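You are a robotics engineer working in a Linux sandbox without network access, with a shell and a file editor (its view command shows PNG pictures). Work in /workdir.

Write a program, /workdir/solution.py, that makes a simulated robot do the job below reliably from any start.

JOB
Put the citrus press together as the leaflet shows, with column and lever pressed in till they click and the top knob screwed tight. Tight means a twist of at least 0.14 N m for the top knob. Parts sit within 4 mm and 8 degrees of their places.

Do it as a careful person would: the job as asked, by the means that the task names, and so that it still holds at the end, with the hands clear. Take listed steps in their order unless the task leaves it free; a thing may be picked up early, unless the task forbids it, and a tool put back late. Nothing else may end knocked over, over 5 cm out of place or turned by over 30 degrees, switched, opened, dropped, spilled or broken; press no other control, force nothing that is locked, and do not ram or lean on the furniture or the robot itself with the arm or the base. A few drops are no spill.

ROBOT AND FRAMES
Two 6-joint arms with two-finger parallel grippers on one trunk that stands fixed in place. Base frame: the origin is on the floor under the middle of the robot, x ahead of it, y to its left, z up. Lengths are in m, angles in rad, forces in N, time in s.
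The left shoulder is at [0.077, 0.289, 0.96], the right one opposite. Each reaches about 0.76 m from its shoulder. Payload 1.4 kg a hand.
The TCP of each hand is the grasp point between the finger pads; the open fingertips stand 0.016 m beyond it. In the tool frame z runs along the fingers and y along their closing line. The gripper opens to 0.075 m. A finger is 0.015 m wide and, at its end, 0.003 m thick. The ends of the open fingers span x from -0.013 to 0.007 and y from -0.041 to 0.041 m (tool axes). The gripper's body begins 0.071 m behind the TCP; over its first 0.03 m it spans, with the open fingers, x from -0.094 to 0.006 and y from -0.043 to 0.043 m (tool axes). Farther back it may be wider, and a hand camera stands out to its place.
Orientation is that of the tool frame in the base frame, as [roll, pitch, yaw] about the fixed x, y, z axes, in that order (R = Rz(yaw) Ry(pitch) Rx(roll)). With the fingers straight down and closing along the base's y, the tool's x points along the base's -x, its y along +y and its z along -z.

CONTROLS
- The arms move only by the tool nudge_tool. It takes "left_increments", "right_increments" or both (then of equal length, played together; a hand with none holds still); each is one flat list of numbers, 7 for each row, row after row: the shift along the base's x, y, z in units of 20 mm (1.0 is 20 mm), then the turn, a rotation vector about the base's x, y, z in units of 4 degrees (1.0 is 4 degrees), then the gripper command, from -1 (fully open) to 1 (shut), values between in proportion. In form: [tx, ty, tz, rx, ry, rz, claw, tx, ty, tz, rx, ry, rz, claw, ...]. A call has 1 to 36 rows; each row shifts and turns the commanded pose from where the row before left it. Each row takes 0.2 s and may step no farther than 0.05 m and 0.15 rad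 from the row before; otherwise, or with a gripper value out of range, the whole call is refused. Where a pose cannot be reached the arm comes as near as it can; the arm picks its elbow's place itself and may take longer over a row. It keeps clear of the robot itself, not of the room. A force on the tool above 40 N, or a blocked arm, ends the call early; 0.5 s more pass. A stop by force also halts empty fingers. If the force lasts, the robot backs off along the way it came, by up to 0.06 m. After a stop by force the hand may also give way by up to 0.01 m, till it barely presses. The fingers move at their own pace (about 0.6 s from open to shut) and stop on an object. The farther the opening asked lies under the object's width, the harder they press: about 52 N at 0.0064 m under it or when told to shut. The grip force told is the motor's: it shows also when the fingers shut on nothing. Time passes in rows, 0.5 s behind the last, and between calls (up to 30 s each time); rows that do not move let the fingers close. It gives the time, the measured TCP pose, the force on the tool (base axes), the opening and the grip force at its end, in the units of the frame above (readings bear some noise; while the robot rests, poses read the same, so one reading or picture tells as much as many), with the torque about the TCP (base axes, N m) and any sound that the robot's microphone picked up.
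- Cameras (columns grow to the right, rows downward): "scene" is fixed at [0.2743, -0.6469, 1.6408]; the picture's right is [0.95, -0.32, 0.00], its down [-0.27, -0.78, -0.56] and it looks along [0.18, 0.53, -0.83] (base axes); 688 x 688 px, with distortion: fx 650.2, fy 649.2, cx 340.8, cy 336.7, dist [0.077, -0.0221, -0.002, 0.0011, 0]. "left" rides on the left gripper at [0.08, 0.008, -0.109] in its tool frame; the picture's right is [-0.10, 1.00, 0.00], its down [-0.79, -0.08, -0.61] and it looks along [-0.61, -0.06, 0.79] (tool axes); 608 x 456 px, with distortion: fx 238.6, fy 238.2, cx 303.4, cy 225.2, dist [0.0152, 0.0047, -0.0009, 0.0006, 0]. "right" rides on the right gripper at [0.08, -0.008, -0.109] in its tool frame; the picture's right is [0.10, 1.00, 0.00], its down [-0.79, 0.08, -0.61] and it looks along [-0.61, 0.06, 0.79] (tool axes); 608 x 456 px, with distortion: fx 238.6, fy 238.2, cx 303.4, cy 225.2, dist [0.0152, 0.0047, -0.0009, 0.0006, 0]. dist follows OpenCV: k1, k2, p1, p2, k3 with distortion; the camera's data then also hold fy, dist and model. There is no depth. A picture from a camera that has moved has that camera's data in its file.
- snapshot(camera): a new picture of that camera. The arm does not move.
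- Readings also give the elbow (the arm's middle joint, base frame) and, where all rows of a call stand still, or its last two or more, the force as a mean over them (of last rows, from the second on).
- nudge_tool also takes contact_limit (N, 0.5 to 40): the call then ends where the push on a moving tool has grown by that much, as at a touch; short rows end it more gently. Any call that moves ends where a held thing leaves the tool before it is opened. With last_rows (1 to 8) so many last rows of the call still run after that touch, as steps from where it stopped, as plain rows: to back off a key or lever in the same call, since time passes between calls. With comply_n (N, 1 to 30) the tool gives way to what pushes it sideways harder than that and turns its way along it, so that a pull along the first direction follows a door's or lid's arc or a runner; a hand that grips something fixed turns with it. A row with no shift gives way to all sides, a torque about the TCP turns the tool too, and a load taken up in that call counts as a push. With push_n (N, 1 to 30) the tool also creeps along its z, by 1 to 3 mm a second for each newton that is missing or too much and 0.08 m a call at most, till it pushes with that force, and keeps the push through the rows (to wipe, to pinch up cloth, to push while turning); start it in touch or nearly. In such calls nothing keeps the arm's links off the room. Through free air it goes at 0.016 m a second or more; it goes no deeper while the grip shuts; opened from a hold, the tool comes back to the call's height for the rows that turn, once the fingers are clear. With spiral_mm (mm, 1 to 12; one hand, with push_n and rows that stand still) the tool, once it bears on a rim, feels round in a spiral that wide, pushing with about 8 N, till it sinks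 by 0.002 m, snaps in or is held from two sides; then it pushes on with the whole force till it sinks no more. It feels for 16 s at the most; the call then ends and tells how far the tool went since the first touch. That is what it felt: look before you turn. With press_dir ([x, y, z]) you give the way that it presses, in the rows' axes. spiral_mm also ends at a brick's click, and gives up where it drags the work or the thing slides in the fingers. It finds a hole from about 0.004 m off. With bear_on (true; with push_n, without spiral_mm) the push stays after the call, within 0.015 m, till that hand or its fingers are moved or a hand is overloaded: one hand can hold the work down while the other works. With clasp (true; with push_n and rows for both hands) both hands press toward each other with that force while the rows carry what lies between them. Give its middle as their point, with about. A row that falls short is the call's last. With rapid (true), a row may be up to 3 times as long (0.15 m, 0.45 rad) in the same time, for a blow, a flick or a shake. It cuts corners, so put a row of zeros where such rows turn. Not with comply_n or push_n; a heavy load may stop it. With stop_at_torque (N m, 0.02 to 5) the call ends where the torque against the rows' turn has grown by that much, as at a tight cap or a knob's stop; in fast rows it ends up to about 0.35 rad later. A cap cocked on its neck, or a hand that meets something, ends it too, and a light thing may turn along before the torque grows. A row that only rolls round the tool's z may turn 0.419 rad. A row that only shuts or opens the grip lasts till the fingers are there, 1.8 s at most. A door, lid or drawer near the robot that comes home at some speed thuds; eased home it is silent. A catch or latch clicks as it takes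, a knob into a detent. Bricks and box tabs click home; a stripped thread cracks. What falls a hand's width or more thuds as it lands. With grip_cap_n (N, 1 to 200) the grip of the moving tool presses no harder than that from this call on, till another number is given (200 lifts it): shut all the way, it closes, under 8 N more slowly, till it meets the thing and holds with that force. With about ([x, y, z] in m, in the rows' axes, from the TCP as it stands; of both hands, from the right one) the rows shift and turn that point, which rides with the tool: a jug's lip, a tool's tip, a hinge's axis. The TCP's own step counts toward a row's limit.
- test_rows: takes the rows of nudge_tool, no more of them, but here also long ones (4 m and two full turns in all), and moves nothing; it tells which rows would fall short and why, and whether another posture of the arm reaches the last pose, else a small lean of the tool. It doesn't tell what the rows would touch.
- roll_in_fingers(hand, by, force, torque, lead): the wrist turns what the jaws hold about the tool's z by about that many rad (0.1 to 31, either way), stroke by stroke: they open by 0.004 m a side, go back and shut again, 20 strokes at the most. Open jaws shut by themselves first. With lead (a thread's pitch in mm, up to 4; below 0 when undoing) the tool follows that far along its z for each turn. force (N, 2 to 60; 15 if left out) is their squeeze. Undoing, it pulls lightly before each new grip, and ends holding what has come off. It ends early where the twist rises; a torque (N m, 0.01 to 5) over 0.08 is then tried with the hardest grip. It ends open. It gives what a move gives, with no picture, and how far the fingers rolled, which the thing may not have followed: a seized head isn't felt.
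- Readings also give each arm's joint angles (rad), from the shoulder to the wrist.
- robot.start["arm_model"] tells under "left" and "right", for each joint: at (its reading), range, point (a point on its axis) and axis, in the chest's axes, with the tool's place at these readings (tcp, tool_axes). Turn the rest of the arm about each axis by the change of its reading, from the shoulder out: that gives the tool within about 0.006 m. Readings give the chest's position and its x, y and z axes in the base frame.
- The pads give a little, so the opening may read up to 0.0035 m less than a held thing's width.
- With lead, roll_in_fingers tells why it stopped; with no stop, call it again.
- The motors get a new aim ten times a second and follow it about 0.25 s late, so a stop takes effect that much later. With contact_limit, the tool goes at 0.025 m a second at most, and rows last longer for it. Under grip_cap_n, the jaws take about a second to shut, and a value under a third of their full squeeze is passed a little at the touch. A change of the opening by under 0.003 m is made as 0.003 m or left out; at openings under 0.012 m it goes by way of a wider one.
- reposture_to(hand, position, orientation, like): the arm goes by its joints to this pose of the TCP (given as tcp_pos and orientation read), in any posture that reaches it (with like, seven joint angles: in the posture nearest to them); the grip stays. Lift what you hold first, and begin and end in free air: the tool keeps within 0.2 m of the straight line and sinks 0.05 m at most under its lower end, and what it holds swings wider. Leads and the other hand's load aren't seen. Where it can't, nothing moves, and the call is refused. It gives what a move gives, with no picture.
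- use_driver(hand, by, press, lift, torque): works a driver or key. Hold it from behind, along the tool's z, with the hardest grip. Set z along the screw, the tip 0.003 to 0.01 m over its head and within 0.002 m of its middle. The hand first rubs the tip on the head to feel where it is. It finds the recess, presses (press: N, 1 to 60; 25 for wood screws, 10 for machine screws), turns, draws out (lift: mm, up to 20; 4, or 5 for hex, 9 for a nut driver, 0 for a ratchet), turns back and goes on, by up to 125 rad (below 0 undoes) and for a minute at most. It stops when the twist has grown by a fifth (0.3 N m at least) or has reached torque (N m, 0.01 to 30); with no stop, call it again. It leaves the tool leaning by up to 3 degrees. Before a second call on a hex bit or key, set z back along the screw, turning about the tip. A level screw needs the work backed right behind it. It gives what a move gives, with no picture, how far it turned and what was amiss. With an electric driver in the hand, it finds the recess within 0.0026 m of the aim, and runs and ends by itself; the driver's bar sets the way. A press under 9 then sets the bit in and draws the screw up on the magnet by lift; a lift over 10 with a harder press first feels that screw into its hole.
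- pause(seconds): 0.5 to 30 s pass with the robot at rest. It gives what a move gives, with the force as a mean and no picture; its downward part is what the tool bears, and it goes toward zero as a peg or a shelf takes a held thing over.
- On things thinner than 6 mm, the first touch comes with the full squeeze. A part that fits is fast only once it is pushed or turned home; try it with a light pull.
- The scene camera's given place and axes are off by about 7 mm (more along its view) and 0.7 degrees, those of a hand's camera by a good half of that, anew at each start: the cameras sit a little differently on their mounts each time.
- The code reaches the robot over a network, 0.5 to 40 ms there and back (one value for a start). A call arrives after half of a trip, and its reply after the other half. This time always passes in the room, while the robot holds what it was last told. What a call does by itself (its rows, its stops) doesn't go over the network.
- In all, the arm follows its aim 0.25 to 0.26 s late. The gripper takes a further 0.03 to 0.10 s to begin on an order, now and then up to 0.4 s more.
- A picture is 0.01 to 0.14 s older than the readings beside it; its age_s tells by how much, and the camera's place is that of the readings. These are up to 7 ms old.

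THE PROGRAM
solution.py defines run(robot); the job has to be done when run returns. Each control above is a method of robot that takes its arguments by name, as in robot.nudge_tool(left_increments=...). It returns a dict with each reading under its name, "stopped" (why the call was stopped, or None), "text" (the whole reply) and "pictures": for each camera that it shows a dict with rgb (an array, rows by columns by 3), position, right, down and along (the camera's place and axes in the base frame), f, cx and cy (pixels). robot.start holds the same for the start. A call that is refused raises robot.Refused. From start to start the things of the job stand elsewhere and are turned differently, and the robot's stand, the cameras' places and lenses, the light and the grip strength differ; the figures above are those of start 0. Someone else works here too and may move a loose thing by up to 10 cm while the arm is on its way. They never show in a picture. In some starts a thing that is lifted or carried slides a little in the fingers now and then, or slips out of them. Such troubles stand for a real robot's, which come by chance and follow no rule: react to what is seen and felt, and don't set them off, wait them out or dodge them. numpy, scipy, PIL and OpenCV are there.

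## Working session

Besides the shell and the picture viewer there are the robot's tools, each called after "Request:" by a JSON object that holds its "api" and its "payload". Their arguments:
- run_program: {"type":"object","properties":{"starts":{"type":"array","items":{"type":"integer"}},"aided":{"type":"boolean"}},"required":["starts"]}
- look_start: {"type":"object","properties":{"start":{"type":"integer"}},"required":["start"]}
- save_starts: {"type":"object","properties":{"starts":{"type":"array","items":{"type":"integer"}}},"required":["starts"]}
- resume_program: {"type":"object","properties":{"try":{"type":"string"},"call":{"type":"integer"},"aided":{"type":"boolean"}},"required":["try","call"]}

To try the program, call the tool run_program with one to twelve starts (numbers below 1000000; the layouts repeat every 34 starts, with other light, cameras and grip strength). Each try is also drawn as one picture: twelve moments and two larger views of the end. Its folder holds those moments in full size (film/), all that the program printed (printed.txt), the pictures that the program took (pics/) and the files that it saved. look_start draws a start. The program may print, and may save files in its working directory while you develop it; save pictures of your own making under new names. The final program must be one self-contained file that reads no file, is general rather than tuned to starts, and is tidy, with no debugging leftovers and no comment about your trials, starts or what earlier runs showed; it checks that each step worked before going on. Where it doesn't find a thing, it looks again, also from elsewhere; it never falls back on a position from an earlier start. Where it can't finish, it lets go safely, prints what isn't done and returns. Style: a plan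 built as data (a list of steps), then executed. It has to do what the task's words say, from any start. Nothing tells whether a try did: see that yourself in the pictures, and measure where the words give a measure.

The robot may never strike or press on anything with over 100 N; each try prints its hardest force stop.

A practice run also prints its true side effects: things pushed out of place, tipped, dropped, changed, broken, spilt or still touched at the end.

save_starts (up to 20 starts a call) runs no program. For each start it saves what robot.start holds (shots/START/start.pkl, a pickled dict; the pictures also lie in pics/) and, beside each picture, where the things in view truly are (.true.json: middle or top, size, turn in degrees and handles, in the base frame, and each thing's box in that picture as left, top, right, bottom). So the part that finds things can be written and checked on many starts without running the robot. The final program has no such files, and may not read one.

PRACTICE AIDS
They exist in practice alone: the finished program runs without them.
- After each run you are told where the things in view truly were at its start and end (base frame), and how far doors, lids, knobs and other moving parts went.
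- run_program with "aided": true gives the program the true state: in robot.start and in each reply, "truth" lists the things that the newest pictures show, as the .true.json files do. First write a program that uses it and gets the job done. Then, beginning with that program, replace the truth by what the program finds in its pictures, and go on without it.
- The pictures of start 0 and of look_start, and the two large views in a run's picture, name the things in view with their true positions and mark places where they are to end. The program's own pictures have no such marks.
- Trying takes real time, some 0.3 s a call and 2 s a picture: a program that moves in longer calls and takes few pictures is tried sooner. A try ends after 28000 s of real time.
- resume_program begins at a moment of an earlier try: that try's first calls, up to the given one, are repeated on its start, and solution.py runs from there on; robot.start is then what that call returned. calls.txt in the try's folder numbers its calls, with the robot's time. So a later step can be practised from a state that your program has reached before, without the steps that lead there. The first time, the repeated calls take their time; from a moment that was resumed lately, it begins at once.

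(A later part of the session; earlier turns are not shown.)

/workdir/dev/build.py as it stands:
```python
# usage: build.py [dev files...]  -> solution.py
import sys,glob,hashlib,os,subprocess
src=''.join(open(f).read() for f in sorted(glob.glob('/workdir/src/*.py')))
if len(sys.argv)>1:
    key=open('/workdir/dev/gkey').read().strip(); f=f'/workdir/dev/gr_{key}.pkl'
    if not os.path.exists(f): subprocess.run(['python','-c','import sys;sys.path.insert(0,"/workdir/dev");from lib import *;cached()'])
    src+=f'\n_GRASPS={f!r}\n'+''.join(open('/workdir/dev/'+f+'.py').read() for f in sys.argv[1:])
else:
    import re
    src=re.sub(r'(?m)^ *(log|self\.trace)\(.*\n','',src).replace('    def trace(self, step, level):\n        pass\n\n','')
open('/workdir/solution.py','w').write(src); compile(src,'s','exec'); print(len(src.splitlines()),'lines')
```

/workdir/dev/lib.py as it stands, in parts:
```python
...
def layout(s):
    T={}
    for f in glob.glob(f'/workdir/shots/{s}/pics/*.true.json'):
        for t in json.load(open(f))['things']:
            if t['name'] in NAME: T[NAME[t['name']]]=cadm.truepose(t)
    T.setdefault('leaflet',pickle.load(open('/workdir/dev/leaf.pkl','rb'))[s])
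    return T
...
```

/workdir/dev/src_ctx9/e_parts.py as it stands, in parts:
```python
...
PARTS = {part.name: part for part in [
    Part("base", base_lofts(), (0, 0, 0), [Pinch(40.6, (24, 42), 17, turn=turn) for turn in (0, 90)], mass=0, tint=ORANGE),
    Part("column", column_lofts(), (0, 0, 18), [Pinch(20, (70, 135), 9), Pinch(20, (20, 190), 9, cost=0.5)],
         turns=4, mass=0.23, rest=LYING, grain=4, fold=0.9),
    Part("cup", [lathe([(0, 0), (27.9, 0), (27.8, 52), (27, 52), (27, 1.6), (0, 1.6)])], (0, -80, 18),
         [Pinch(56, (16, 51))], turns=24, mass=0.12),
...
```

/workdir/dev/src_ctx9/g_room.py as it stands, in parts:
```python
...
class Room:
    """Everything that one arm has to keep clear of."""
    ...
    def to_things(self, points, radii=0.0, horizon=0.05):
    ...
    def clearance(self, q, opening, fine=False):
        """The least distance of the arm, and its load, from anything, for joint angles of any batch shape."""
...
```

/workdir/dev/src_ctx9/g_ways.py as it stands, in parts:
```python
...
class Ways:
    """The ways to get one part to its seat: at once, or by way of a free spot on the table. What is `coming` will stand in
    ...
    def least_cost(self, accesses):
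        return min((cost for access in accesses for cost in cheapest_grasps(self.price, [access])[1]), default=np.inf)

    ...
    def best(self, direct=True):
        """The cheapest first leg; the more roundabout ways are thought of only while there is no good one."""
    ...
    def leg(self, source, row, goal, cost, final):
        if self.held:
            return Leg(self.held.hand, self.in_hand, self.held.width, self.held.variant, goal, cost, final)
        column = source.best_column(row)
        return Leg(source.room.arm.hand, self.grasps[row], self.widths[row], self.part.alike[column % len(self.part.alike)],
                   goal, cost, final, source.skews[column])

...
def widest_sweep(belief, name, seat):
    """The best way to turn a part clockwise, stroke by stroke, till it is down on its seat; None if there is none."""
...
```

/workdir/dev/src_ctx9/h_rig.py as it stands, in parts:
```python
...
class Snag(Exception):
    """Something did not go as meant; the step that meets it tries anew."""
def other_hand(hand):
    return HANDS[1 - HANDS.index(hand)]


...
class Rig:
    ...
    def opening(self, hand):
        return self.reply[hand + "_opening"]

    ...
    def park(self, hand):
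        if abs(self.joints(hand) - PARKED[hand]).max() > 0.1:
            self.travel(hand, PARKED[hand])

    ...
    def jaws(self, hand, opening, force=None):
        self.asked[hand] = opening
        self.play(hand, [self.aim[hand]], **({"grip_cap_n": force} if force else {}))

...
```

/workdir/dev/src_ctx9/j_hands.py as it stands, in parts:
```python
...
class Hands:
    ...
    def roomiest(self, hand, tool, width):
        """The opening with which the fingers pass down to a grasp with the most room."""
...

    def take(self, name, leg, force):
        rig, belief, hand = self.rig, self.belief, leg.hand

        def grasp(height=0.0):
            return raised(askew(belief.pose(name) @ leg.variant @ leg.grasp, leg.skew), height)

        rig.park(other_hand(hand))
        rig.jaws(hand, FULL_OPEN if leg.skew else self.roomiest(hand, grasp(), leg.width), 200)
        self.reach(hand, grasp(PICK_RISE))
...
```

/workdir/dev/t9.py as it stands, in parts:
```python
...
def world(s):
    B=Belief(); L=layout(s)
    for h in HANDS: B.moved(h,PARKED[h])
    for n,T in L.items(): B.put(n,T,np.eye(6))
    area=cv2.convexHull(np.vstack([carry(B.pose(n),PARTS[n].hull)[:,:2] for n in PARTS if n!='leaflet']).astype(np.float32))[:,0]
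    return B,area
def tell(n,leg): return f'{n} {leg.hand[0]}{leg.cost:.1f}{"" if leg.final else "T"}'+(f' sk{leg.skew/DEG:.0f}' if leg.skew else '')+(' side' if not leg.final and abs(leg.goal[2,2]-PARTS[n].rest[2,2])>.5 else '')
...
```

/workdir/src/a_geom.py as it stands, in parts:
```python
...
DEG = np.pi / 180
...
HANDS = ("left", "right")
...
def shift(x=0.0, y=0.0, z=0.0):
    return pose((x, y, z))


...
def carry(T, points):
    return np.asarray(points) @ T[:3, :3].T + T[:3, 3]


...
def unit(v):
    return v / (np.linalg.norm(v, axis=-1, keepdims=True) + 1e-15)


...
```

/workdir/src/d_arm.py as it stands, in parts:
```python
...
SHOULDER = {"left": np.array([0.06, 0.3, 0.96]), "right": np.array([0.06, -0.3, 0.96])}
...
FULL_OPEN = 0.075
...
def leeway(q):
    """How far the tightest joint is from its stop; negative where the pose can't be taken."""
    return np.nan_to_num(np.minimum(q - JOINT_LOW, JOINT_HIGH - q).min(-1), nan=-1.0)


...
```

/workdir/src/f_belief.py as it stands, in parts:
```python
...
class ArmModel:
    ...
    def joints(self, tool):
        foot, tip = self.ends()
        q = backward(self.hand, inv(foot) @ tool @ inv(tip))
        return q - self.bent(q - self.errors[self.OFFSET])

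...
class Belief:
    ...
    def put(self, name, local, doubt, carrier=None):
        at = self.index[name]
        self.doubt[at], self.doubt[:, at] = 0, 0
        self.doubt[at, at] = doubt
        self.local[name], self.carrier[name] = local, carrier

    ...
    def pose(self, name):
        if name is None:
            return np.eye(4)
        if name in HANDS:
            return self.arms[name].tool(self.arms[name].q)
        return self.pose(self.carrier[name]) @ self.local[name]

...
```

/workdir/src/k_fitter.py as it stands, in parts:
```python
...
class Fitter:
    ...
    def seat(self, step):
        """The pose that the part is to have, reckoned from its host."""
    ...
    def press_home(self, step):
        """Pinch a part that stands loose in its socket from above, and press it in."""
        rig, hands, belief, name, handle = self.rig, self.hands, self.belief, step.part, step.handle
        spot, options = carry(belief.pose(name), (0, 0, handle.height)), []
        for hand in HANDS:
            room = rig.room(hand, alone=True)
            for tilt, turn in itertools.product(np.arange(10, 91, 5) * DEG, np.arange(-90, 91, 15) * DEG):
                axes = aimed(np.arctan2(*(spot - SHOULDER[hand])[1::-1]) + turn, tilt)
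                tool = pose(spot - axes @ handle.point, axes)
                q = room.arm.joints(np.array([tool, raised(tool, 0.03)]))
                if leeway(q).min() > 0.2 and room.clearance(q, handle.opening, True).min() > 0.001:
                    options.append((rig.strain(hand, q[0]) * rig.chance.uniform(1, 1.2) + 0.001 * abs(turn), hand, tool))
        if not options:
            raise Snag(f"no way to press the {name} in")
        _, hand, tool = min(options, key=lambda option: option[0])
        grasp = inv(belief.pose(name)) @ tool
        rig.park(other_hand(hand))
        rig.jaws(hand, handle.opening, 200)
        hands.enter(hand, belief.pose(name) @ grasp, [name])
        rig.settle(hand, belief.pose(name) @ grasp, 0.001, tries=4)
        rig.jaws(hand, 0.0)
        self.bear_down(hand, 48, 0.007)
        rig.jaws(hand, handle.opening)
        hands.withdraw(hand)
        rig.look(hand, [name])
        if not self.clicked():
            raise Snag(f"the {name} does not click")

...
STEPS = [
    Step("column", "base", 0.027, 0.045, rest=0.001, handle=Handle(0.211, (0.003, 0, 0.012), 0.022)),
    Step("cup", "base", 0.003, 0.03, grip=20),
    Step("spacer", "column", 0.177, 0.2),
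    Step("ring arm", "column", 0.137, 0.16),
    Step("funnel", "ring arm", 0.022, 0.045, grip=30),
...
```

```bash
cd /workdir; dev/sm 045 | grep -v "held thing left"; W=150 dev/lg 045_start64 "===== column" 110
```

```text
== 045_start19 1050.5 END cpu 133 wall 1680 calls 582 MB 499
== 045_start53  994.4 END cpu 129 wall 1626 calls 548 MB 502
 162.9 SNAG the cup slipped out of the fingers
== 045_start59 1018.4 END cpu 130 wall 1650 calls 544 MB 510
 351.8 SNAG the funnel is not where it was
 597.2 doubted knob
== 045_start61  930.5 END cpu 103 wall 1624 calls 530 MB 446
== 045_start64  654.3 END cpu 114 wall 1030 calls 308 MB 460
 111.2 SNAG the column slipped out of the fingers
 252.4 SNAG the spacer is not where it was
 294.2 SNAG the spacer is not where it was
 354.4 SNAG the spacer is not where it was
 377.8 doubted buffer
 417.5 SNAG the spacer is not where it was
 452.7 SNAG the spacer is not where it was
 494.7 SNAG the spacer is not where it was
 571.1 SNAG the spacer is not where it was
 643.9 REPLY 305 {'heard': 'thud'}
 645.9 SNAG the spacer is not where it was
 645.9 STOPPED the spacer gives too much trouble
 645.9 REPLY 307 {'heard': 'thud'}
== 045_start65 1157.5 END cpu 132 wall 1927 calls 688 MB 424
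 569.9 SNAG the head slipped out of the fingers
== 045_start66 1078.2 END cpu 154 wall 1657 calls 553 MB 501
 144.4 doubted spring
 362.2 doubted spring
 563.9 SNAG the head is not where it was
== 045_start67 1003.0 END cpu 125 wall 1609 calls 563 MB 440
 140.0 SNAG the column is not where it was
 89.7 ===== column
 89.7 look 36 scene lea:0.70/1.4 bas:0.78/0.3 hea:0.65/0.4 cup:0.71/0.5 rin:0.87/0.2 str:0.75/0.2 fun:0.72/0.2 lev:0.80/0.1 spr:0.43/0.1 kno:0.70/0.1 
 89.7 best column left skew 0 cost 1.0 final True w 20 at [ -0. 17. 105.5] pick (-104, -20) place (-75, 70) [ 467.3 -250.8] calls 0
 103.7 look 40 left bas:0.70/1.2 spr:0.49/1.5 col:0.71/0.7 buf:0.83/1.0 spa:0.73/1.2
 105.3 settle True [-0.4 -1.4 -0.2 -0.2 -0.1 -0.1] bias [0. 0. 0. 0. 0. 0.] calls 0
 105.3 look 42 left spr:0.44/1.0 col:0.73/0.5 bas:0.57/1.0 buf:0.81/1.3
 107.5 settle True [-0.4 0.4 0. 0.1 0.1 -0. ] bias [2. 1.1 0.8 0.1 0.3 0.9] calls 1
 108.6 REPLY 46 {'stopped': 'stopped in row 5 (left hand): the held thing left the tool; the commanded pose is now the measured one'}
 111.2 SNAG the column slipped out of the fingers
 136.3 admit column [261.9 140.9 750. ] up [1. 0. 0.] calls 0
 143.8 look 62 left lea:0.78/3.0 col:0.68/1.2 spa:0.80/1.5 spr:0.40/0.6 bas:0.68/1.2 rin:0.79/0.6 fun:0.65/0.3
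 148.0 look 64 left rin:0.83/1.4 col:0.65/1.6 bas:0.85/0.9 fun:0.66/0.4 hea:0.68/0.2 str:0.60/0.1 cup:0.72/0.4
 148.0 stud [3.2 9.5] [187328.7 891418.5]
 148.0 search done calls 4
 148.0 look 65 scene lea:0.67/1.1 bas:0.78/0.2 hea:0.65/0.3 cup:0.72/0.4 rin:0.87/0.1 str:0.78/0.1 fun:0.74/0.1 lev:0.80/0.1 col:0.58/0.2 spr:0.45/0.1
 148.0 best column left skew 0 cost 1.0 final True w 20 at [ 0. -17. 105.5] pick (-105, -20) place (-75, 70) [ 467.4 -251. ] calls 0
 153.0 look 68 left bas:0.71/0.9 spr:0.50/0.7 buf:0.84/0.5 col:0.74/0.6
 154.6 settle True [-0.1 0.7 -0.1 0.1 0.1 -0.1] bias [0. 0. 0. 0. 0. 0.] calls 0
 154.6 look 70 left spr:0.45/0.6 col:0.70/0.8 bas:0.56/1.0 buf:0.88/0.5
 156.1 settle True [ 0.1 -0.3 -1.3 0.2 -0. -0.1] bias [0. 0. 0. 0. 0. 0.] calls 0
 158.8 look 74 left bas:0.68/1.5 spr:0.48/0.5 buf:0.83/0.5 col:0.79/0.3
 158.8 take column opening 19.6 inhand [ 0. 2.2 0.3 -0. 0. -0. ] F [-0.7 -1.1 -4. ] dz 7.8 calls 9
 158.8 best column left skew 0 cost 0.0 final True w 20 at [ 0. -14.8 105.8] pick (-105, -20) place (-75, 70) [ 467.5 -251. ] calls 0
 165.6 look 76 left lea:0.82/0.8 hea:0.60/0.8 cup:0.69/1.1 col:0.56/0.9 lev:0.55/1.2 str:0.51/1.5
 166.9 look 78 left lea:0.54/3.3 hea:0.51/2.2 cup:0.68/1.4 str:0.60/0.5 lev:0.52/0.8 col:0.63/0.6 bas:0.44/1.6
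 171.7 watch True [-250.7 -99.4 77. ] calls 1
 171.7 look 80 right lea!:0.80/6.3 bas:0.68/1.5 hea:0.63/1.5 lev:0.58/0.5 col:0.75/3.2 kno:0.69/0.8
 174.4 settle True [ 1.3 0.6 -0.3 -0. 0.3 0.1] bias [ -1.5 4.5 -1.2 -12.1 1.1 -1.1] calls 3
 175.3 z 26 off [-1.3 0.4 25.1 0.2 -0. -0.2] F [-2.2 4.2 -2.3] push 0
 176.2 z 21 off [ 0.4 0.1 20.5 0.3 0.3 0.2] F [-1.4 1.8 0.7] push 2
 177.4 z 1 off [-0.9 -0.2 1.1 0.5 0.4 0.1] F [ 0.3 0.2 -1. ] push 0
 178.3 z 0 off [ 0.6 -0.7 1.9 0. 0.3 0.1] F [1. 0. 4.1] push 4
 180.2 jab 9.0 [-1. 0. 0.9 -0.2 -0.1 -0.1] False
 182.4 jab 12.7 [-0.8 0.1 0.5 0. 0.2 -0.3] False
 184.9 jab 16.4 [-0.4 0.1 2.8 -0.4 0.4 -0.5] False
 184.9 REPLY 91 {'heard': 'snap'}
 187.8 jab 20.099999999999998 [-0.3 1. -1.8 -0.8 -0.2 -0.3] True
 191.5 look 95 right bas:0.71/0.6 lea:0.62/3.8 hea:0.64/1.1 lev:0.60/0.3 kno:0.69/0.5 col:0.79/3.4
 191.5 look 96 left lea:0.66/2.7 bas:0.65/3.5 hea:0.62/1.4 str:0.64/0.8 col:0.53/1.5 cup:0.74/0.4 lev:0.49/0.2
 191.5 z 0 off [ 0.9 1.6 0.2 -0. 0. 4.8] F 
 191.5 DONE column off [ 0.9 1.6 0.2 -0. 0. 4.8]
 193.3 CHECKPOINT fit column 97
 193.3 ===== cup
 193.3 look 98 scene lea:0.51/3.8 hea:0.65/0.1 cup:0.69/0.3 str:0.75/0.1 rin:0.88/0.0 lev:0.79/0.2 col:0.48/1.3 bas:0.71/0.2 fun:0.68/0.3
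 193.3 best cup right skew 0 cost 0.3 final True w 56 at [-0. 4. 40.] pick (-30, -5) place (30, -5) [ 447.4 -173.5] calls 0
 205.2 look 102 right lea:0.88/2.4 bas:0.75/1.3 hea:0.50/1.1 str:0.74/1.2 cup:0.60/0.9 col!:0.25/0.9 lev:0.51/0.1
 206.8 settle True [-0.5 -1. 0.9 -0.1 -0. 0.1] bias [0. 0. 0. 0. 0. 0.] calls 0
 206.8 look 104 right lea:0.90/1.2 hea:0.42/1.9 str:0.70/1.1 bas:0.68/1.1 cup:0.59/0.8 lev:0.43/0.2
 208.2 settle True [-0.6 0. -0.4 -0. -0.1 0.1] bias [0. 0. 0. 0. 0. 0.] calls 0
 211.9 look 108 right lea:0.90/2.2 bas:0.72/0.7 hea:0.68/0.5 str:0.76/0.6 cup:0.60/1.3 col!:0.19/1.0 lev:0.53/0.4
 211.9 take cup opening 54.3 inhand [ 0.1 -0.4 -3.4 -0.7 0.6 -0.1] F [ 3.4 -1.5 -2.5] dz 3.8 calls 10
 211.9 best cup right skew 0 cost 0.0 final True w 56 at [ 0.1 3.6 36.6] pick (-29, -5) place (45, -6) [ 447.5 -173.5] calls 0
 221.8 look 111 right lea:0.96/1.0 bas:0.70/2.9 col!:0.20/0.8 rin:0.85/0.6 cup:0.64/0.4 spr:0.38/0.9 kno:0.49/0.9 lev!:0.31/1.4 spa:0.72/0.9
 223.5 look 113 right lea:0.96/0.6 bas:0.70/0.9 col!:0.21/1.0 rin:0.83/0.7 cup:0.67/0.2 spr:0.41/0.5 spa:0.65/1.3 kno:0.54/0.4 lev:0.35/0.4
 230.6 watch True [-131.9 166.4 42.6] calls 1
 230.6 look 115 left lea:0.91/2.4 rin:0.78/1.3 bas:0.70/0.8 fun:0.61/0.3 hea:0.66/0.7 cup:0.58/0.9 str:0.50/0.3 col:0.57/2.4 lev:0.40/0.3
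 232.0 settle True [-0.4 -0.2 -1.3 -0.3 -0.2 0.3] bias [ 0.3 3.2 -2.9 0.5 -1.3 -1.3] calls 1
 233.0 z 2 off [ 1.2 -0. 1.6 0.1 -0.1 -0.2] F [-8.7 -4.1 -0.1] push 0
 234.0 z 0 off [ 1.1 1.1 0.3 0.1 -0.1 0.2] F [-3.6 -2.6 5.1] push 4
 236.7 look 122 left lea:0.81/1.3 rin:0.80/0.7 bas:0.70/0.5 fun:0.59/0.4 hea:0.66/0.1 str:0.52/0.5 col:0.62/1.7 cup:0.56/0.8 lev:0.46/0.3
 236.7 look 123 right bas:0.69/1.3 lea:0.98/0.8 col!:0.21/4.6 cup:0.66/2.6 rin:0.78/1.1 kno:0.57/0.1 lev:0.36/0.7 spr:0.41/0.6 spa:0.68/1.0
 236.7 z 0 off [ 1.3 -0.1 0.1 0.1 -0.3 -0.3] F 
 236.7 DONE cup off [ 1.3 -0.1 0.1 0.1 -0.3 -0.3]
 238.6 CHECKPOINT fit cup 124
 238.6 ===== spacer
 238.6 look 125 scene lea:0.60/2.5 bas:0.78/0.1 hea:0.67/0.1 rin:0.84/0.1 str:0.76/0.1 fun:0.69/0.1 col:0.49/1.0 cup:0.73/0.3 lev:0.79/0.1 kno:0.68/0.
 238.6 best spacer right skew 0 cost 1.6 final True w 30 at [ 0. -17.5 40. ] pick (25, 60) place (17, 60) [ 467.8 -249.8] calls 0
 252.4 look 129 right lea:0.75/1.5 spr:0.46/2.8 spa!:0.14/0.7
 252.4 SNAG the spacer is not where it was
 278.8 admit spacer [351.5 293.1 760. ] up [0. 0. 1.] calls 0
 278.8 search done calls 0
 278.8 look 141 scene lea:0.66/1.9 bas:0.77/0.1 hea:0.66/0.1 rin:0.59/0.1 str:0.78/0.1 fun:0.76/0.1 col:0.55/0.8 cup!:0.05/0.2 lev:0.80/0.1 spr:0.41/0
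 278.8 best spacer right skew 0 cost 1.7 final True w 30 at [-0. 18.5 40. ] pick (92, 60) place (17, 60) [ 467.8 -249.9] calls 0
 294.2 look 145 right spa!:0.11/1.7 spr:0.37/0.3
 294.2 SNAG the spacer is not where it was
 319.1 admit spacer [341.3 315. 760. ] up [0. 0. 1.] calls 0
 319.1 search done calls 0
 319.1 look 157 scene lea:0.69/1.5 bas:0.78/0.1 hea:0.66/0.1 rin:0.59/0.1 str:0.78/0.1 fun:0.76/0.1 col:0.56/0.7 cup!:0.04/0.3 lev:0.80/0.1 spr:0.39/0
 319.1 by_table spacer left cost 3.3 calls 0
 319.1 best spacer left skew 0 cost 3.3 final False w 30 at [-0. 16.5 32. ] pick (15, -10) place (-30, -10) [318.6 110.2] calls 0
 328.6 look 160 left lea:0.95/0.5 spr:0.42/2.5 buf!:0.04/0.2 spa:0.77/0.4
 330.1 settle True [ 0.1 0.6 0.8 -0.2 -0.1 0.2] bias [0. 0. 0. 0. 0. 0.] calls 0
 330.1 look 162 left lea:0.91/2.1 spr:0.43/1.2 spa:0.76/0.5 buf!:0.03/0.3
 331.5 settle True [ 0.8 -0. 0.7 -0.1 0.1 0.1] bias [0. 0. 0. 0. 0. 0.] calls 0
 333.9 look 166 left lea:0.94/0.9 spr:0.45/1.6 spa:0.54/0.9 buf!:0.03/0.1
 333.9 take spacer opening 29.1 inhand [ 0.1 -0.4 0.6 0.2 0.2 0.5] F [-0.1 0.6 -2.4] dz 3.3 calls 9
 333.9 by_table spacer left cost 3.0 calls 0
 333.9 best spacer left skew 0 cost 3.0 final False w 30 at [ 0.1 16.1 32.6] pick (15, -10) place (-26, -10) [301.1 164.6] calls 0
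 337.8 look 168 left rin:0.82/2.0 bas:0.69/0.2 spa:0.57/0.6 hea:0.67/0.3 fun:0.64/0.3 cup!:0.20/0.7
 340.0 settle True [-1.4 -0.6 1. 0. 0.2 0.1] bias [-1.8 1. 1.5 -4.4 1.6 -0.6] calls 1
 344.2 look 175 left rin:0.82/2.5 bas:0.73/0.8 hea:0.66/0.4 fun:0.67/0.2 spr:0.39/0.5 cup!:0.13/0.6 spa:0.80/0.3 lev:0.50/0.4
 344.2 best spacer right skew 0 cost 2.0 final True w 30 at [ 0. -17.5 40. ] pick (64, 60) place (17, 60) [ 467.9 -249.9] calls 0
 354.4 look 179 right spr:0.52/2.7 spa!:0.09/1.3
 354.4 SNAG the spacer is not where it was
 377.8 admit spacer [277.8 190.8 760. ] up [0. 0. 1.] calls 0
 377.8 search done calls 0
 377.8 look 191 scene lea:0.72/1.1 bas:0.79/0.1 hea:0.65/0.1 rin:0.57/0.1 str:0.78/0.1 fun:0.75/0.1 col:0.57/0.7 cup!:0.04/0.3 lev:0.79/0.1 spr:0.40/0
 377.8 doubted buffer
 401.2 admit buffer [433.2 92.4 748. ] up [0. 0. 1.] calls 0
 401.2 search done calls 0
 401.2 best spacer right skew 0 cost 2.2 final True w 30 at [-0. 18.5 40. ] pick (114, 60) place (16, 60) [ 467.8 -249.9] calls 0
 417.5 look 204 right spr:0.49/1.5 spa!:0.09/1.5
 417.5 SNAG the spacer is not where it was
 439.9 admit spacer [256.6 215.8 760. ] up [0. 0. 1.] calls 0
 439.9 search done calls 0
 439.9 look 216 scene lea:0.73/1.0 bas:0.78/0.1 hea:0.66/0.2 rin:0.57/0.1 str:0.78/0.1 fun:0.75/0.1 col:0.57/0.6 cup!:0.05/0.2 lev:0.79/0.1 spr:0.40/0
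 439.9 best spacer right skew 0 cost 2.7 final True w 30 at [ 0. -17.5 40. ] pick (125, 60) place (16, 60) [ 467.8 -249.9] calls 0
 452.7 look 220 right spa!:0.13/2.9
 452.7 SNAG the spacer is not where it was
 478.6 admit spacer [232.1 240.5 760. ] up [0. 0. 1.] calls 0
```

View /workdir/runs/045_start64/film.png

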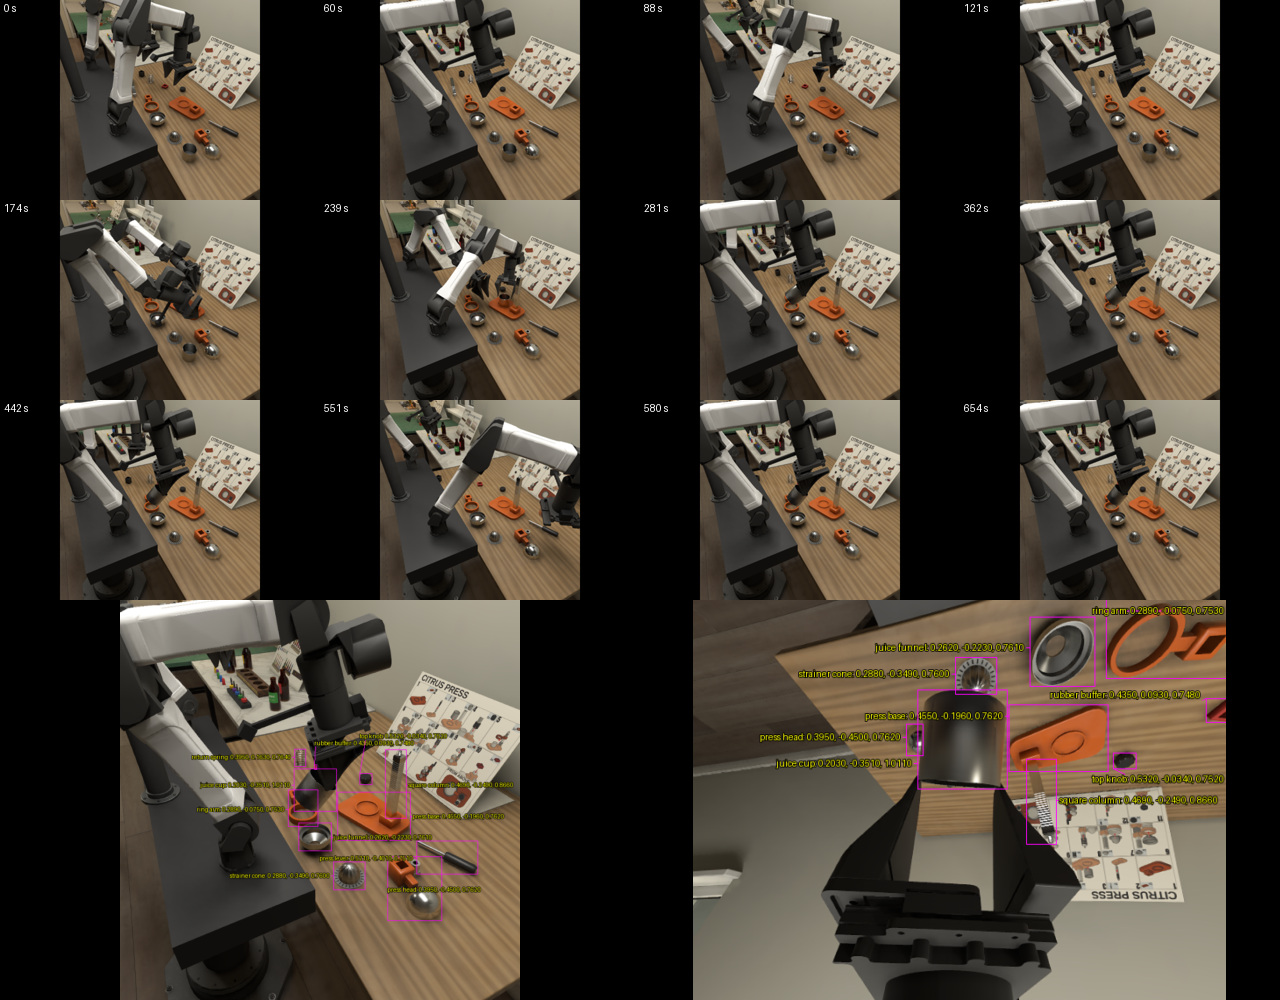

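```bash
cd /workdir; awk '$1>=117 && $1<=129' runs/045_start64/moves.txt | cut -c1-190; python - <<'E'
def sub(f,a,b,n=1):
    s=open('src/'+f).read(); assert s.count(a)==n,(f,a,s.count(a)); open('src/'+f,'w').write(s.replace(a,b))
sub('j_hands.py','''    def take(self, name, leg, force):''','''    def get_ready(self, hand, opening):
        """Get the other arm out of the way, and set the empty fingers to an opening where they meet nothing in doing so."""
        rig, room = self.rig, self.rig.room(hand, alone=True)
        rig.park(other_hand(hand))
        if min(room.clearance(rig.joints(hand), width, True) for width in np.linspace(rig.opening(hand), opening, 4)) < 0.012:
            rig.park(hand)
        rig.jaws(hand, opening, 200)
        if rig.opening(hand) > opening + 0.004:
            rig.jaws(hand, FULL_OPEN)
            raise Snag("something is between the fingers")

    def take(self, name, leg, force):''')
sub('j_hands.py','''        rig.park(other_hand(hand))
        rig.jaws(hand, FULL_OPEN if leg.skew else self.roomiest(hand, grasp(), leg.width), 200)
''','''        self.get_ready(hand, FULL_OPEN if leg.skew else self.roomiest(hand, grasp(), leg.width))
''')
sub('k_fitter.py','''        rig.park(other_hand(hand))
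        rig.jaws(hand, handle.opening, 200)
''','''        hands.get_ready(hand, handle.opening)
''')
sub('k_fitter.py','''        rig.park(other_hand(hand))
        rig.jaws(hand, wide, 200)
''','''        hands.get_ready(hand, wide)
''')
E
python - <<'E'
import cv2,numpy as np,glob
ims=[cv2.imread(glob.glob(f'/workdir/shots/{s}/pics/*scene.png')[0]) for s in (15,29)]
cv2.imwrite('/workdir/v/a.png',np.hstack(ims))
E
cd dev; python - <<'E'
from lib import *
for s in (15,29):
    L=layout(s); print(s,{n:(np.round(carry(T,PARTS[n].mesh.centre)[:2]*1e3).astype(int).tolist(),round(np.arctan2(*(T[1::-1,2] if abs(T[2,2])<.5 else T[1::-1,1]))/DEG)) for n,T in L.items()})
E
```

```text
117 117 r 2 [ 0.377  0.956  1.185  1.094 -0.041 -0.347] dq [-0.2 -0.6 -1.7  2.9 -0.2 -2.5] F [-8.7 -4.1 -0.1 -0.  -0.1  0.1] op 54.3 
118 118 r 2 [ 0.381  0.961  1.185  1.089 -0.041 -0.35 ] dq [ -1.   19.2  13.3 -18.5   6.9  -2.8] F [-3.6 -2.6  5.1  0.1 -0.1  0.1] op 54.3 
119 119 r 1 [ 0.38   0.956  1.188  1.088 -0.043 -0.351] dq [ 1.1  7.6 -4.4  3.   1.9 -3.4] F [ 2.7  1.3 -0.5  0.   0.  -0.1] op 54.3 
120 120 r 1 [ 0.378  0.957  1.189  1.087 -0.039 -0.352] dq [ 3.1  7.5 -5.7  4.3 -1.1 -2.4] F [ 1.   0.2 -0.1 -0.   0.  -0. ] op 70.3 
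121 121 r 2 [ 0.377  0.94   1.111  1.193 -0.04  -0.353] dq [  4.2 -12.3   0.3  -1.8   1.5   0.9] F [-6.9 -3.2 -1.   0.  -0.  -0.1] op 70.3 
126 126 l 30 [ 0.355 -0.447  1.892  1.395 -0.004  0.002] dq [-3.4  0.1 -1.4 -0.   9.3 -6.7] F [ 0.1 -0.3 -0.3  0.  -0.  -0. ] op 33.6 
127 127 r 1 [ 0.38   0.936  1.113  1.188 -0.041 -0.351] dq [ 2.1 -8.3 -1.5  3.9  2.7 -0.9] F [ 4.2  2.7 -0.5 -0.   0.  -0. ] op 53.8 
128 128 r 24 [ 1.225  1.032  1.162  0.068 -0.665  0.534] dq [  4.8   4.4  -7.2 -10.5 -11.7   6.7] F [-0.5  0.6  0.1 -0.   0.   0. ] op 53.8 
15 {'base': ([530, -70], 0), 'cup': ([308, 1], -52), 'spacer': ([377, -139], 13), 'ring arm': ([463, 104], -8), 'funnel': ([528, -243], 6), 'strainer': ([370, -252], 171), 'spring': ([359, -80], 171), 'head': ([523, -424], 94), 'buffer': ([520, 227], 107), 'column': ([340, 192], -91), 'knob': ([608, -236], -97), 'lever': ([753, -355], -111), 'leaflet': ([790, 1], 5)}
29 {'base': ([626, -39], -19), 'cup': ([477, -303], 37), 'spacer': ([392, 97], 49), 'ring arm': ([543, 205], -61), 'funnel': ([427, -187], -151), 'strainer': ([463, -412], -159), 'spring': ([439, -48], 128), 'head': ([545, -555], 38), 'buffer': ([661, 149], -127), 'column': ([442, 171], -91), 'knob': ([566, -290], 88), 'lever': ([692, -404], -116), 'leaflet': ([862, -214], -9)}
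```

View /workdir/v/a.png

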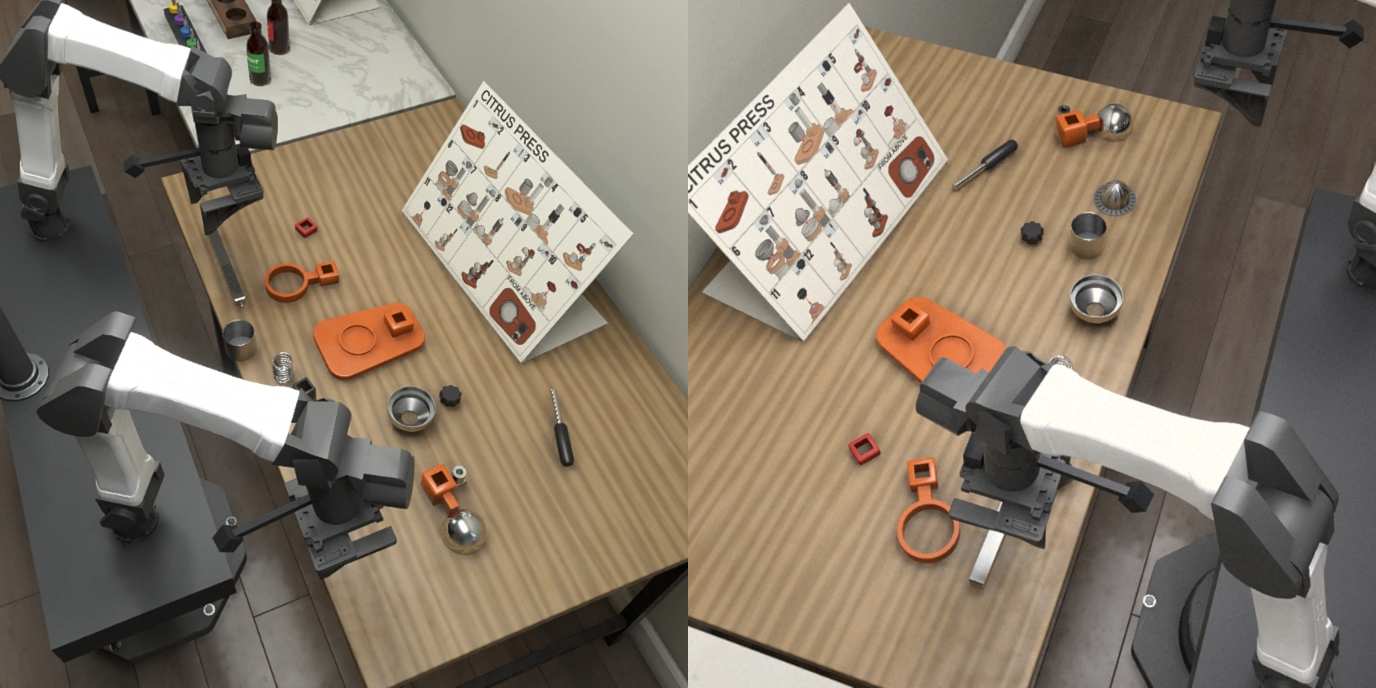

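```bash
cd /workdir; python dev/build.py hook; sed -n 1,128p src/d_arm.py; cat dev/lib.py
```

```text
2659 lines


# ---------------------------------------------------------------- the arms' geometry

SHOULDER = {"left": np.array([0.06, 0.3, 0.96]), "right": np.array([0.06, -0.3, 0.96])}
UPPER_ARM, FOREARM, FOREARM_BEND, WRIST = 0.264, np.hypot(0.245, 0.06), np.arctan2(0.245, 0.06), 0.074
FLANGE = np.array([0.044, 0.0, 0.1663])
JOINT_LOW = np.array([-2.0, -1.2, 0.46, -1.536, -1.536, -2.059])
JOINT_HIGH = np.array([2.0, 2.059, 3.054, 1.536, 1.536, 2.059])
LENS = np.array([0.08, 0.0, -0.109])
FULL_OPEN = 0.075


def turning(axis, angle):
    c, s = np.cos(angle), np.sin(angle)
    out = np.zeros(np.shape(angle) + (3, 3))
    i, j = (axis + 1) % 3, (axis + 2) % 3
    out[..., axis, axis], out[..., i, i], out[..., j, j], out[..., j, i], out[..., i, j] = 1, c, c, s, -s
    return out


def skeleton(hand, q):
    """For joint angles of any batch shape: the places of shoulder, elbow and wrist joints, two link axes and the tool."""
    q = np.moveaxis(np.asarray(q, float), -1, 0)
    swing = turning(2, q[0])
    fore = q[1] + q[2] - np.pi / 2
    pitched = swing @ turning(1, fore + q[3])

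    def leaning(angle):
        return swing[..., 0] * np.sin(angle)[..., None] + UP * np.cos(angle)[..., None]

    shoulder = SHOULDER[hand] + 0.02 * swing[..., 0]
    elbow = shoulder + UPPER_ARM * leaning(q[1])
    wrist = elbow + FOREARM * leaning(fore + FOREARM_BEND)
    knuckle = wrist + WRIST * pitched[..., 0]
    tool = np.zeros(q.shape[1:] + (4, 4))
    tool[..., :3, :3] = pitched @ turning(2, q[4]) @ turning(0, q[5]) @ turning(1, np.pi / 2)
    tool[..., :3, 3], tool[..., 3, 3] = knuckle + tool[..., :3, :3] @ FLANGE, 1
    return shoulder, elbow, wrist, knuckle, leaning(fore), pitched[..., 2], tool


def forward(hand, q):
    return skeleton(hand, q)[-1]


def backward(hand, tool):
    """The joint angles for tool poses of any batch shape; NaN where the arm is too short."""
    axes = tool[..., :3, :3]
    x, y, z = np.moveaxis(tool[..., :3, 3] - axes @ FLANGE - SHOULDER[hand], -1, 0)
    swing = np.arctan2(y, x)
    local = turning(2, -swing) @ axes
    yaw = np.arcsin(np.clip(local[..., 1, 2], -1, 1))
    pitch = np.arctan2(-local[..., 2, 2], local[..., 0, 2])
    roll = np.arctan2(local[..., 1, 0], local[..., 1, 1])
    out, up = np.hypot(x, y) - 0.02 - WRIST * np.cos(pitch), z + WRIST * np.sin(pitch)
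    cosine = (out * out + up * up - UPPER_ARM ** 2 - FOREARM ** 2) / (2 * UPPER_ARM * FOREARM)
    bend = np.arccos(np.where(abs(cosine) <= 1, cosine, np.nan))
    lift = np.arctan2(out, up) - np.arctan2(FOREARM * np.sin(bend), UPPER_ARM + FOREARM * np.cos(bend))
    elbow = bend - FOREARM_BEND + np.pi / 2
    return np.stack([swing, lift, elbow, wrap(pitch - lift - elbow + np.pi / 2), yaw, roll], -1)


def leeway(q):
    """How far the tightest joint is from its stop; negative where the pose can't be taken."""
    return np.nan_to_num(np.minimum(q - JOINT_LOW, JOINT_HIGH - q).min(-1), nan=-1.0)


def jacobian(hand, q):
    tools = forward(hand, q + np.vstack([np.zeros(6), np.eye(6) * 1e-5]))
    return np.array([twist_between(tools[0], T) for T in tools[1:]]).T / 1e-5


def aimed(azimuth, tilt):
    """Tool axes with the fingers down, leaning out by the tilt toward the azimuth; the camera is on the near side."""
    return turning(2, azimuth) @ turning(1, -np.asarray(tilt)) * [-1, 1, -1]


def placed(tool, points):
    """Points given in the tool frame, for tool poses of any batch shape."""
    return points @ np.swapaxes(tool[..., :3, :3], -1, -2) + tool[..., None, :3, 3]


def link_balls(hand, q):
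    """Balls that cover the links from the shoulder to the gripper's motor: centres and radii."""
    shoulder, elbow, wrist, knuckle, fore, yaw_axis, tool = skeleton(hand, q)
    crook = elbow + 0.055 * fore
    balls = [(shoulder + (elbow - shoulder) * u, 0.045) for u in np.linspace(0, 1, 7)]
    balls += [(crook + (wrist - crook) * u, 0.04) for u in np.linspace(0, 1, 7)]
    balls += [(knuckle + yaw_axis * d, 0.039) for d in (0.0, 0.035, 0.07)] + [((wrist + knuckle) / 2 + yaw_axis * 0.035, 0.042)]
    balls += [(knuckle + tool[..., :3, 2] * d, 0.037) for d in (0.025, 0.05)]
    return np.stack([c for c, _ in balls], -2), np.array([r for _, r in balls])


def holding_torques(hand, q, load):
    """What gravity asks of the joints, with a load in kg at the fingers."""
    shoulder, elbow, wrist, knuckle, _, yaw_axis, tool = skeleton(hand, q)
    pitch_axis = turning(2, q[..., 0])[..., 1]
    masses = [(1.3, (shoulder + elbow) / 2), (1.0, (elbow + wrist) / 2), (0.5, (wrist + knuckle) / 2),
              (0.9, knuckle + 0.056 * tool[..., :3, 2]), (load, tool[..., :3, 3])]
    torques = [sum(m * (np.cross(at - joint, -9.81 * UP) * axis).sum(-1) for m, at in masses[i:]) for i, (joint, axis)
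               in enumerate([(shoulder, pitch_axis), (elbow, pitch_axis), (wrist, pitch_axis), (knuckle, yaw_axis)])]
    return np.stack([0 * torques[0], *torques, 0 * torques[0]], -1)


def nominal_mount(hand):
    side = 1 if hand == "left" else -1
    along = unit(np.array([-0.6093, -0.0598 * side, 0.7907]))
    down = unit(np.cross(along, (-0.0976 * side, 0.9952, 0)))
    return pose(LENS + (0, 0.008 * side, 0), np.c_[np.cross(down, along), down, along])


def finger_outline(z):
    """At a depth along the fingers (mm): the rear edge's x, and how far the inner and outer faces stand off."""
    depths = (-67, -49, -42, -30, -11, 16)
    return (np.interp(z, depths, values) for values in
            ((-93, -93, -70, -49, -27.6, -5.4), (5.2, 4.2, 3.5, 2.3, 0.5, 0), (25, 24, 20.4, 15.3, 7.3, 2.6)))


def finger_points(depths):
    points = []
    for z in depths:
        rear, inner, outer = finger_outline(z)
        for u in np.linspace(0, 1, 4 if z > 8 else 6 if z > -8 else 8):
            points += [(6.8 + u * (rear - 6.8), y, z) for y in (inner, outer + u * (inner + 2.6 - outer))]
    return np.array(points) * MM


@lru_cache(None)
import sys,glob,pickle
sys.path.insert(0,'/workdir/dev')
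for f in sorted(glob.glob('/workdir/src/*.py')): exec(compile(open(f).read(),f,'exec'))
_vi=View.__init__
def _v(s,c,p): _vi(s,c,p); s.rgb=np.asarray(p['rgb'],np.uint8)
View.__init__=_v
def log(*a): print(*a)
np.set_printoptions(precision=2,suppress=True,linewidth=170)
def draw(view,items,sc=2,crop=None):
    im=cv2.resize(view.rgb[...,::-1].astype(np.uint8),None,fx=sc,fy=sc,interpolation=cv2.INTER_CUBIC)
    for u,col in items:
        for p in u: cv2.circle(im,tuple(np.round(((p+0.5)*sc-0.5)*4).astype(int)),2,col,-1,cv2.LINE_AA,2)
    if crop is not None:
        x0,y0,x1,y1=[int(c*sc) for c in crop]; im=np.pad(im,((900,900),(900,900),(0,0)))[y0+900:y1+900,x0+900:x1+900]
    return np.ascontiguousarray(im)
def sheet(ims,cols,name='/workdir/v/a.png'):
    H=max(i.shape[0] for i in ims); W=max(i.shape[1] for i in ims)
    ims=[np.pad(i,((0,H-i.shape[0]),(0,W-i.shape[1]),(0,0))) for i in ims]
    while len(ims)%cols: ims.append(ims[0]*0)
    cv2.imwrite(name,np.vstack([np.hstack(ims[i:i+cols]) for i in range(0,len(ims),cols)]))
def label(im,s): cv2.putText(im,str(s),(3,14),0,0.5,(0,255,0),1); return im
import json,time,hashlib,os
import cadm
NAME={k:(v if v!='ring' else 'ring arm') for k,v in cadm.NAME.items()}
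def layout(s):
    T={}
    for f in glob.glob(f'/workdir/shots/{s}/pics/*.true.json'):
        for t in json.load(open(f))['things']:
            if t['name'] in NAME: T[NAME[t['name']]]=cadm.truepose(t)
    T.setdefault('leaflet',pickle.load(open('/workdir/dev/leaf.pkl','rb'))[s])
    return T
def cached():
    key=open('/workdir/dev/gkey').read().strip(); f=f'/workdir/dev/gr_{key}.pkl'
    if not os.path.exists(f): pickle.dump({n:p.grasps for n,p in PARTS.items() if p.pinches},open(f,'wb'))
    for n,g in pickle.load(open(f,'rb')).items(): PARTS[n].__dict__['grasps']=g
def azt(T): 
    z=T[:3,2]; x=-T[:3,0]; y=T[:3,1]; out=np.cross(y,UP); return round(np.arctan2(out[1],out[0])/DEG),round(np.arctan2(z@unit(out),-z[2])/DEG)

def state(f):
    cam,rgb,focal,middle,lens,told,b,op,truth=pickle.load(open(f,'rb'))
    v=View(cam,dict(rgb=rgb,f=focal[0],fy=focal[1],cx=middle[0],cy=middle[1],dist=lens,position=told[:3,3],right=told[:3,0],down=told[:3,1],along=told[:3,2]))
    B=Belief(); arms=b.pop('arms'); B.__dict__.update(b)
    for h in HANDS: B.arms[h].__dict__.update(arms[h])
    r=Rig.__new__(Rig); r.belief=B; r.reply={h+'_opening':op[h] for h in HANDS}; r.mask(v); return r,v,truth
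def tw(A,B): t=twist_between(A,B); return np.r_[t[:3]*1e3,t[3:]/DEG]
```

```bash
cd /workdir/dev; cat > t30.py <<'E'
from t9 import *
B,area=world(15); T=B.pose('lever'); print(carry(T,[(0,0,0),(0,0,.142)])*1e3)
arm=B.arms['right']
# for the point of the handle, all tool orientations: deviation of closing line from square to the lever, and its slope
for h in (0.135,0.12):
  p=carry(T,(0,0,h)); R=Rotation.random(400000,random_state=1).as_matrix()
  tools=np.tile(np.eye(4),(len(R),1,1)); tools[:,:3,:3]=R; tools[:,:3,3]=p-R[:,:,2]*0.013
  q=arm.joints(tools); ok=(leeway(q)>0.01)&(R[:,2,2]<0); R=R[ok]; q=q[ok]
  dev=abs(np.arcsin(R[:,:,1]@T[:3,2]))/DEG; slope=abs(np.arcsin(R[:,2,1]))/DEG; tilt=np.arccos(-R[:,2,2])/DEG
  print(h,'min tilt',tilt.min())
  for d in (5,10,20,30,40,50,60):
    k=np.flatnonzero(dev<d); 
    if len(k): k=k[slope[k].argmin()]; print('  dev<',d,'slope',slope[k].round(),'tilt',tilt[k].round(),q[k])
for s in (15,):
    B,area=world(s); n='lever'; st=STEPS[-1]
    for d in (0,1):
        leg=Ways(B,n,B.pose('base')@PARTS[n].seat,st.rise,area,daring=d).best(False); print(d,leg and tell(n,leg))
B,area=world(29); seat=lambda n:B.pose('base')@PARTS[n].seat
for st in STEPS:
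    n=st.part
    if n in('head','knob','lever','buffer'):
        for d in (0,1):
            W=Ways(B,n,seat(n),st.rise,area,daring=d); leg=W.best(); print(n,d,leg and tell(n,leg),[W.least_cost([a]) for a in W.sinks],[W.least_cost([a]) for a in W.sources])
        if n=='knob': sw=widest_sweep(B,n,seat(n)); print(sw and (sw.hand,sw.first-sw.last))
    B.put(n,seat(n),np.eye(6))
E
python t30.py
```

```text
[[ 778.44 -288.72  751.  ]
 [ 727.56 -421.28  751.  ]]
0.135 min tilt 31.161072470267136
  dev< 5 slope 32.0 tilt 54.0 [-0.3   1.46  0.52  0.45  0.72 -1.38]
  dev< 10 slope 28.0 tilt 54.0 [-0.29  1.47  0.5   0.46  0.71 -1.27]
  dev< 20 slope 19.0 tilt 76.0 [-0.38  1.54  0.64 -0.09  1.07 -0.81]
  dev< 30 slope 1.0 tilt 79.0 [-0.39  1.58  0.6  -0.24  1.05 -0.34]
  dev< 40 slope 0.0 tilt 82.0 [-0.39  1.58  0.69 -0.45  1.05 -0.24]
  dev< 50 slope 0.0 tilt 82.0 [-0.39  1.58  0.69 -0.45  1.05 -0.24]
  dev< 60 slope 0.0 tilt 64.0 [-0.    1.5   0.52  0.21 -0.81  0.54]
0.12 min tilt 32.95137519027456
  dev< 5 slope 32.0 tilt 54.0 [-0.27  1.46  0.51  0.44  0.7  -1.36]
  dev< 10 slope 28.0 tilt 54.0 [-0.27  1.47  0.49  0.44  0.69 -1.24]
  dev< 20 slope 17.0 tilt 76.0 [-0.36  1.61  0.48 -0.    1.09 -0.79]
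  dev< 30 slope 1.0 tilt 77.0 [-0.36  1.63  0.48 -0.11  1.04 -0.38]
  dev< 40 slope 0.0 tilt 82.0 [-0.37  1.58  0.69 -0.46  1.02 -0.23]
  dev< 50 slope 0.0 tilt 82.0 [-0.37  1.58  0.69 -0.46  1.02 -0.23]
  dev< 60 slope 0.0 tilt 75.0 [ 0.06  1.6   0.49 -0.02 -1.    0.45]
0 None
1 lever r11.6T sk-48
head 0 None [np.float64(0.9695686257367355), np.float64(0.8441377396779126)] [inf, np.float64(0.5296547367733592)]
head 1 None [np.float64(0.9695686257367355), np.float64(0.8441377396779126)] [inf, np.float64(0.5296547367733592)]
buffer 0 buffer l5.8T side [np.float64(1.360843739532645), np.float64(1.1671720806129073)] [np.float64(1.8770804317524517), inf]
buffer 1 buffer l5.4T side [np.float64(1.360843739532645), np.float64(1.1671720806129073)] [np.float64(1.8770804317524517), inf]
knob 0 None [np.float64(0.6500568850165844), np.float64(0.700867870766489)] [inf, np.float64(0.949235063849315)]
knob 1 knob r4.2 [np.float64(0.6500568850165844), np.float64(0.700867870766489)] [inf, np.float64(0.949235063849315)]
('right', np.float64(0.39269908169872414))
lever 0 lever r7.5T sk-36 [np.float64(0.5066498553076778), np.float64(0.3271011201766195)] [inf, inf]
lever 1 lever r3.6 [np.float64(0.5066498553076778), np.float64(0.3271011201766195)] [inf, np.float64(3.468940912795202)]
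```

```bash
cd /workdir/dev; cat > t31.py <<'E'
from t9 import *
print(sorted((round(min(np.linalg.norm(layout(s)['base'][:2,3]-SHOULDER[h][:2]) for h in HANDS)*1e3),s) for s in range(34))[-12:])
for d in (0.015,0.03,0.04):
    B,area=world(29); T=B.pose('base'); way=unit((SHOULDER['right']-T[:3,3])*(1,1,0)); T2=shift(*way*d)@T
    print(d,'room',Room(B,'right',['base']).to_things(carry(T2,PARTS['base'].hull)))
    B.put('base',T2,np.eye(6)); seat=lambda n:B.pose('base')@PARTS[n].seat; out=[]
    for st in STEPS:
        n=st.part; W=Ways(B,n,seat(n),st.rise,area); leg=W.best(); out.append(tell(n,leg) if leg else n+' NONE')
        if n=='knob': sw=widest_sweep(B,n,seat(n)); out.append(str(sw and (sw.hand,round((sw.first-sw.last)/DEG))))
        B.put(n,seat(n),np.eye(6))
    print(' | '.join(out))
E
python t31.py
```

```text
[(505, 3), (516, 8), (525, 21), (527, 9), (527, 10), (534, 2), (539, 31), (541, 28), (547, 27), (551, 14), (573, 15), (664, 29)]
0.015 room 0.04748622328042984
column l1.1 | cup r0.3 | spacer l2.8T side | ring arm l3.3 | funnel r1.5 | strainer r2.2 | spring r1.0 | head r4.2T | buffer l5.8T side | knob r1.8 | ('right', 45) | lever r7.5T sk-36
0.03 room 0.03753921389579773
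column l1.1 | cup r0.3 | spacer l2.7T side | ring arm l3.2 | funnel r1.5 | strainer r2.1 | spring r0.7 | head r2.6 | buffer l5.8T side | knob r1.3 | ('right', 60) | lever r7.5T sk-36
0.04 room 0.030931899324059486
column l1.1 | cup r0.3 | spacer r2.3 | ring arm l3.2 | funnel r1.5 | strainer r2.1 | spring r0.6 | head r1.5 | buffer l5.8T side | knob r1.3 | ('right', 68) | lever r7.5T sk-36
```

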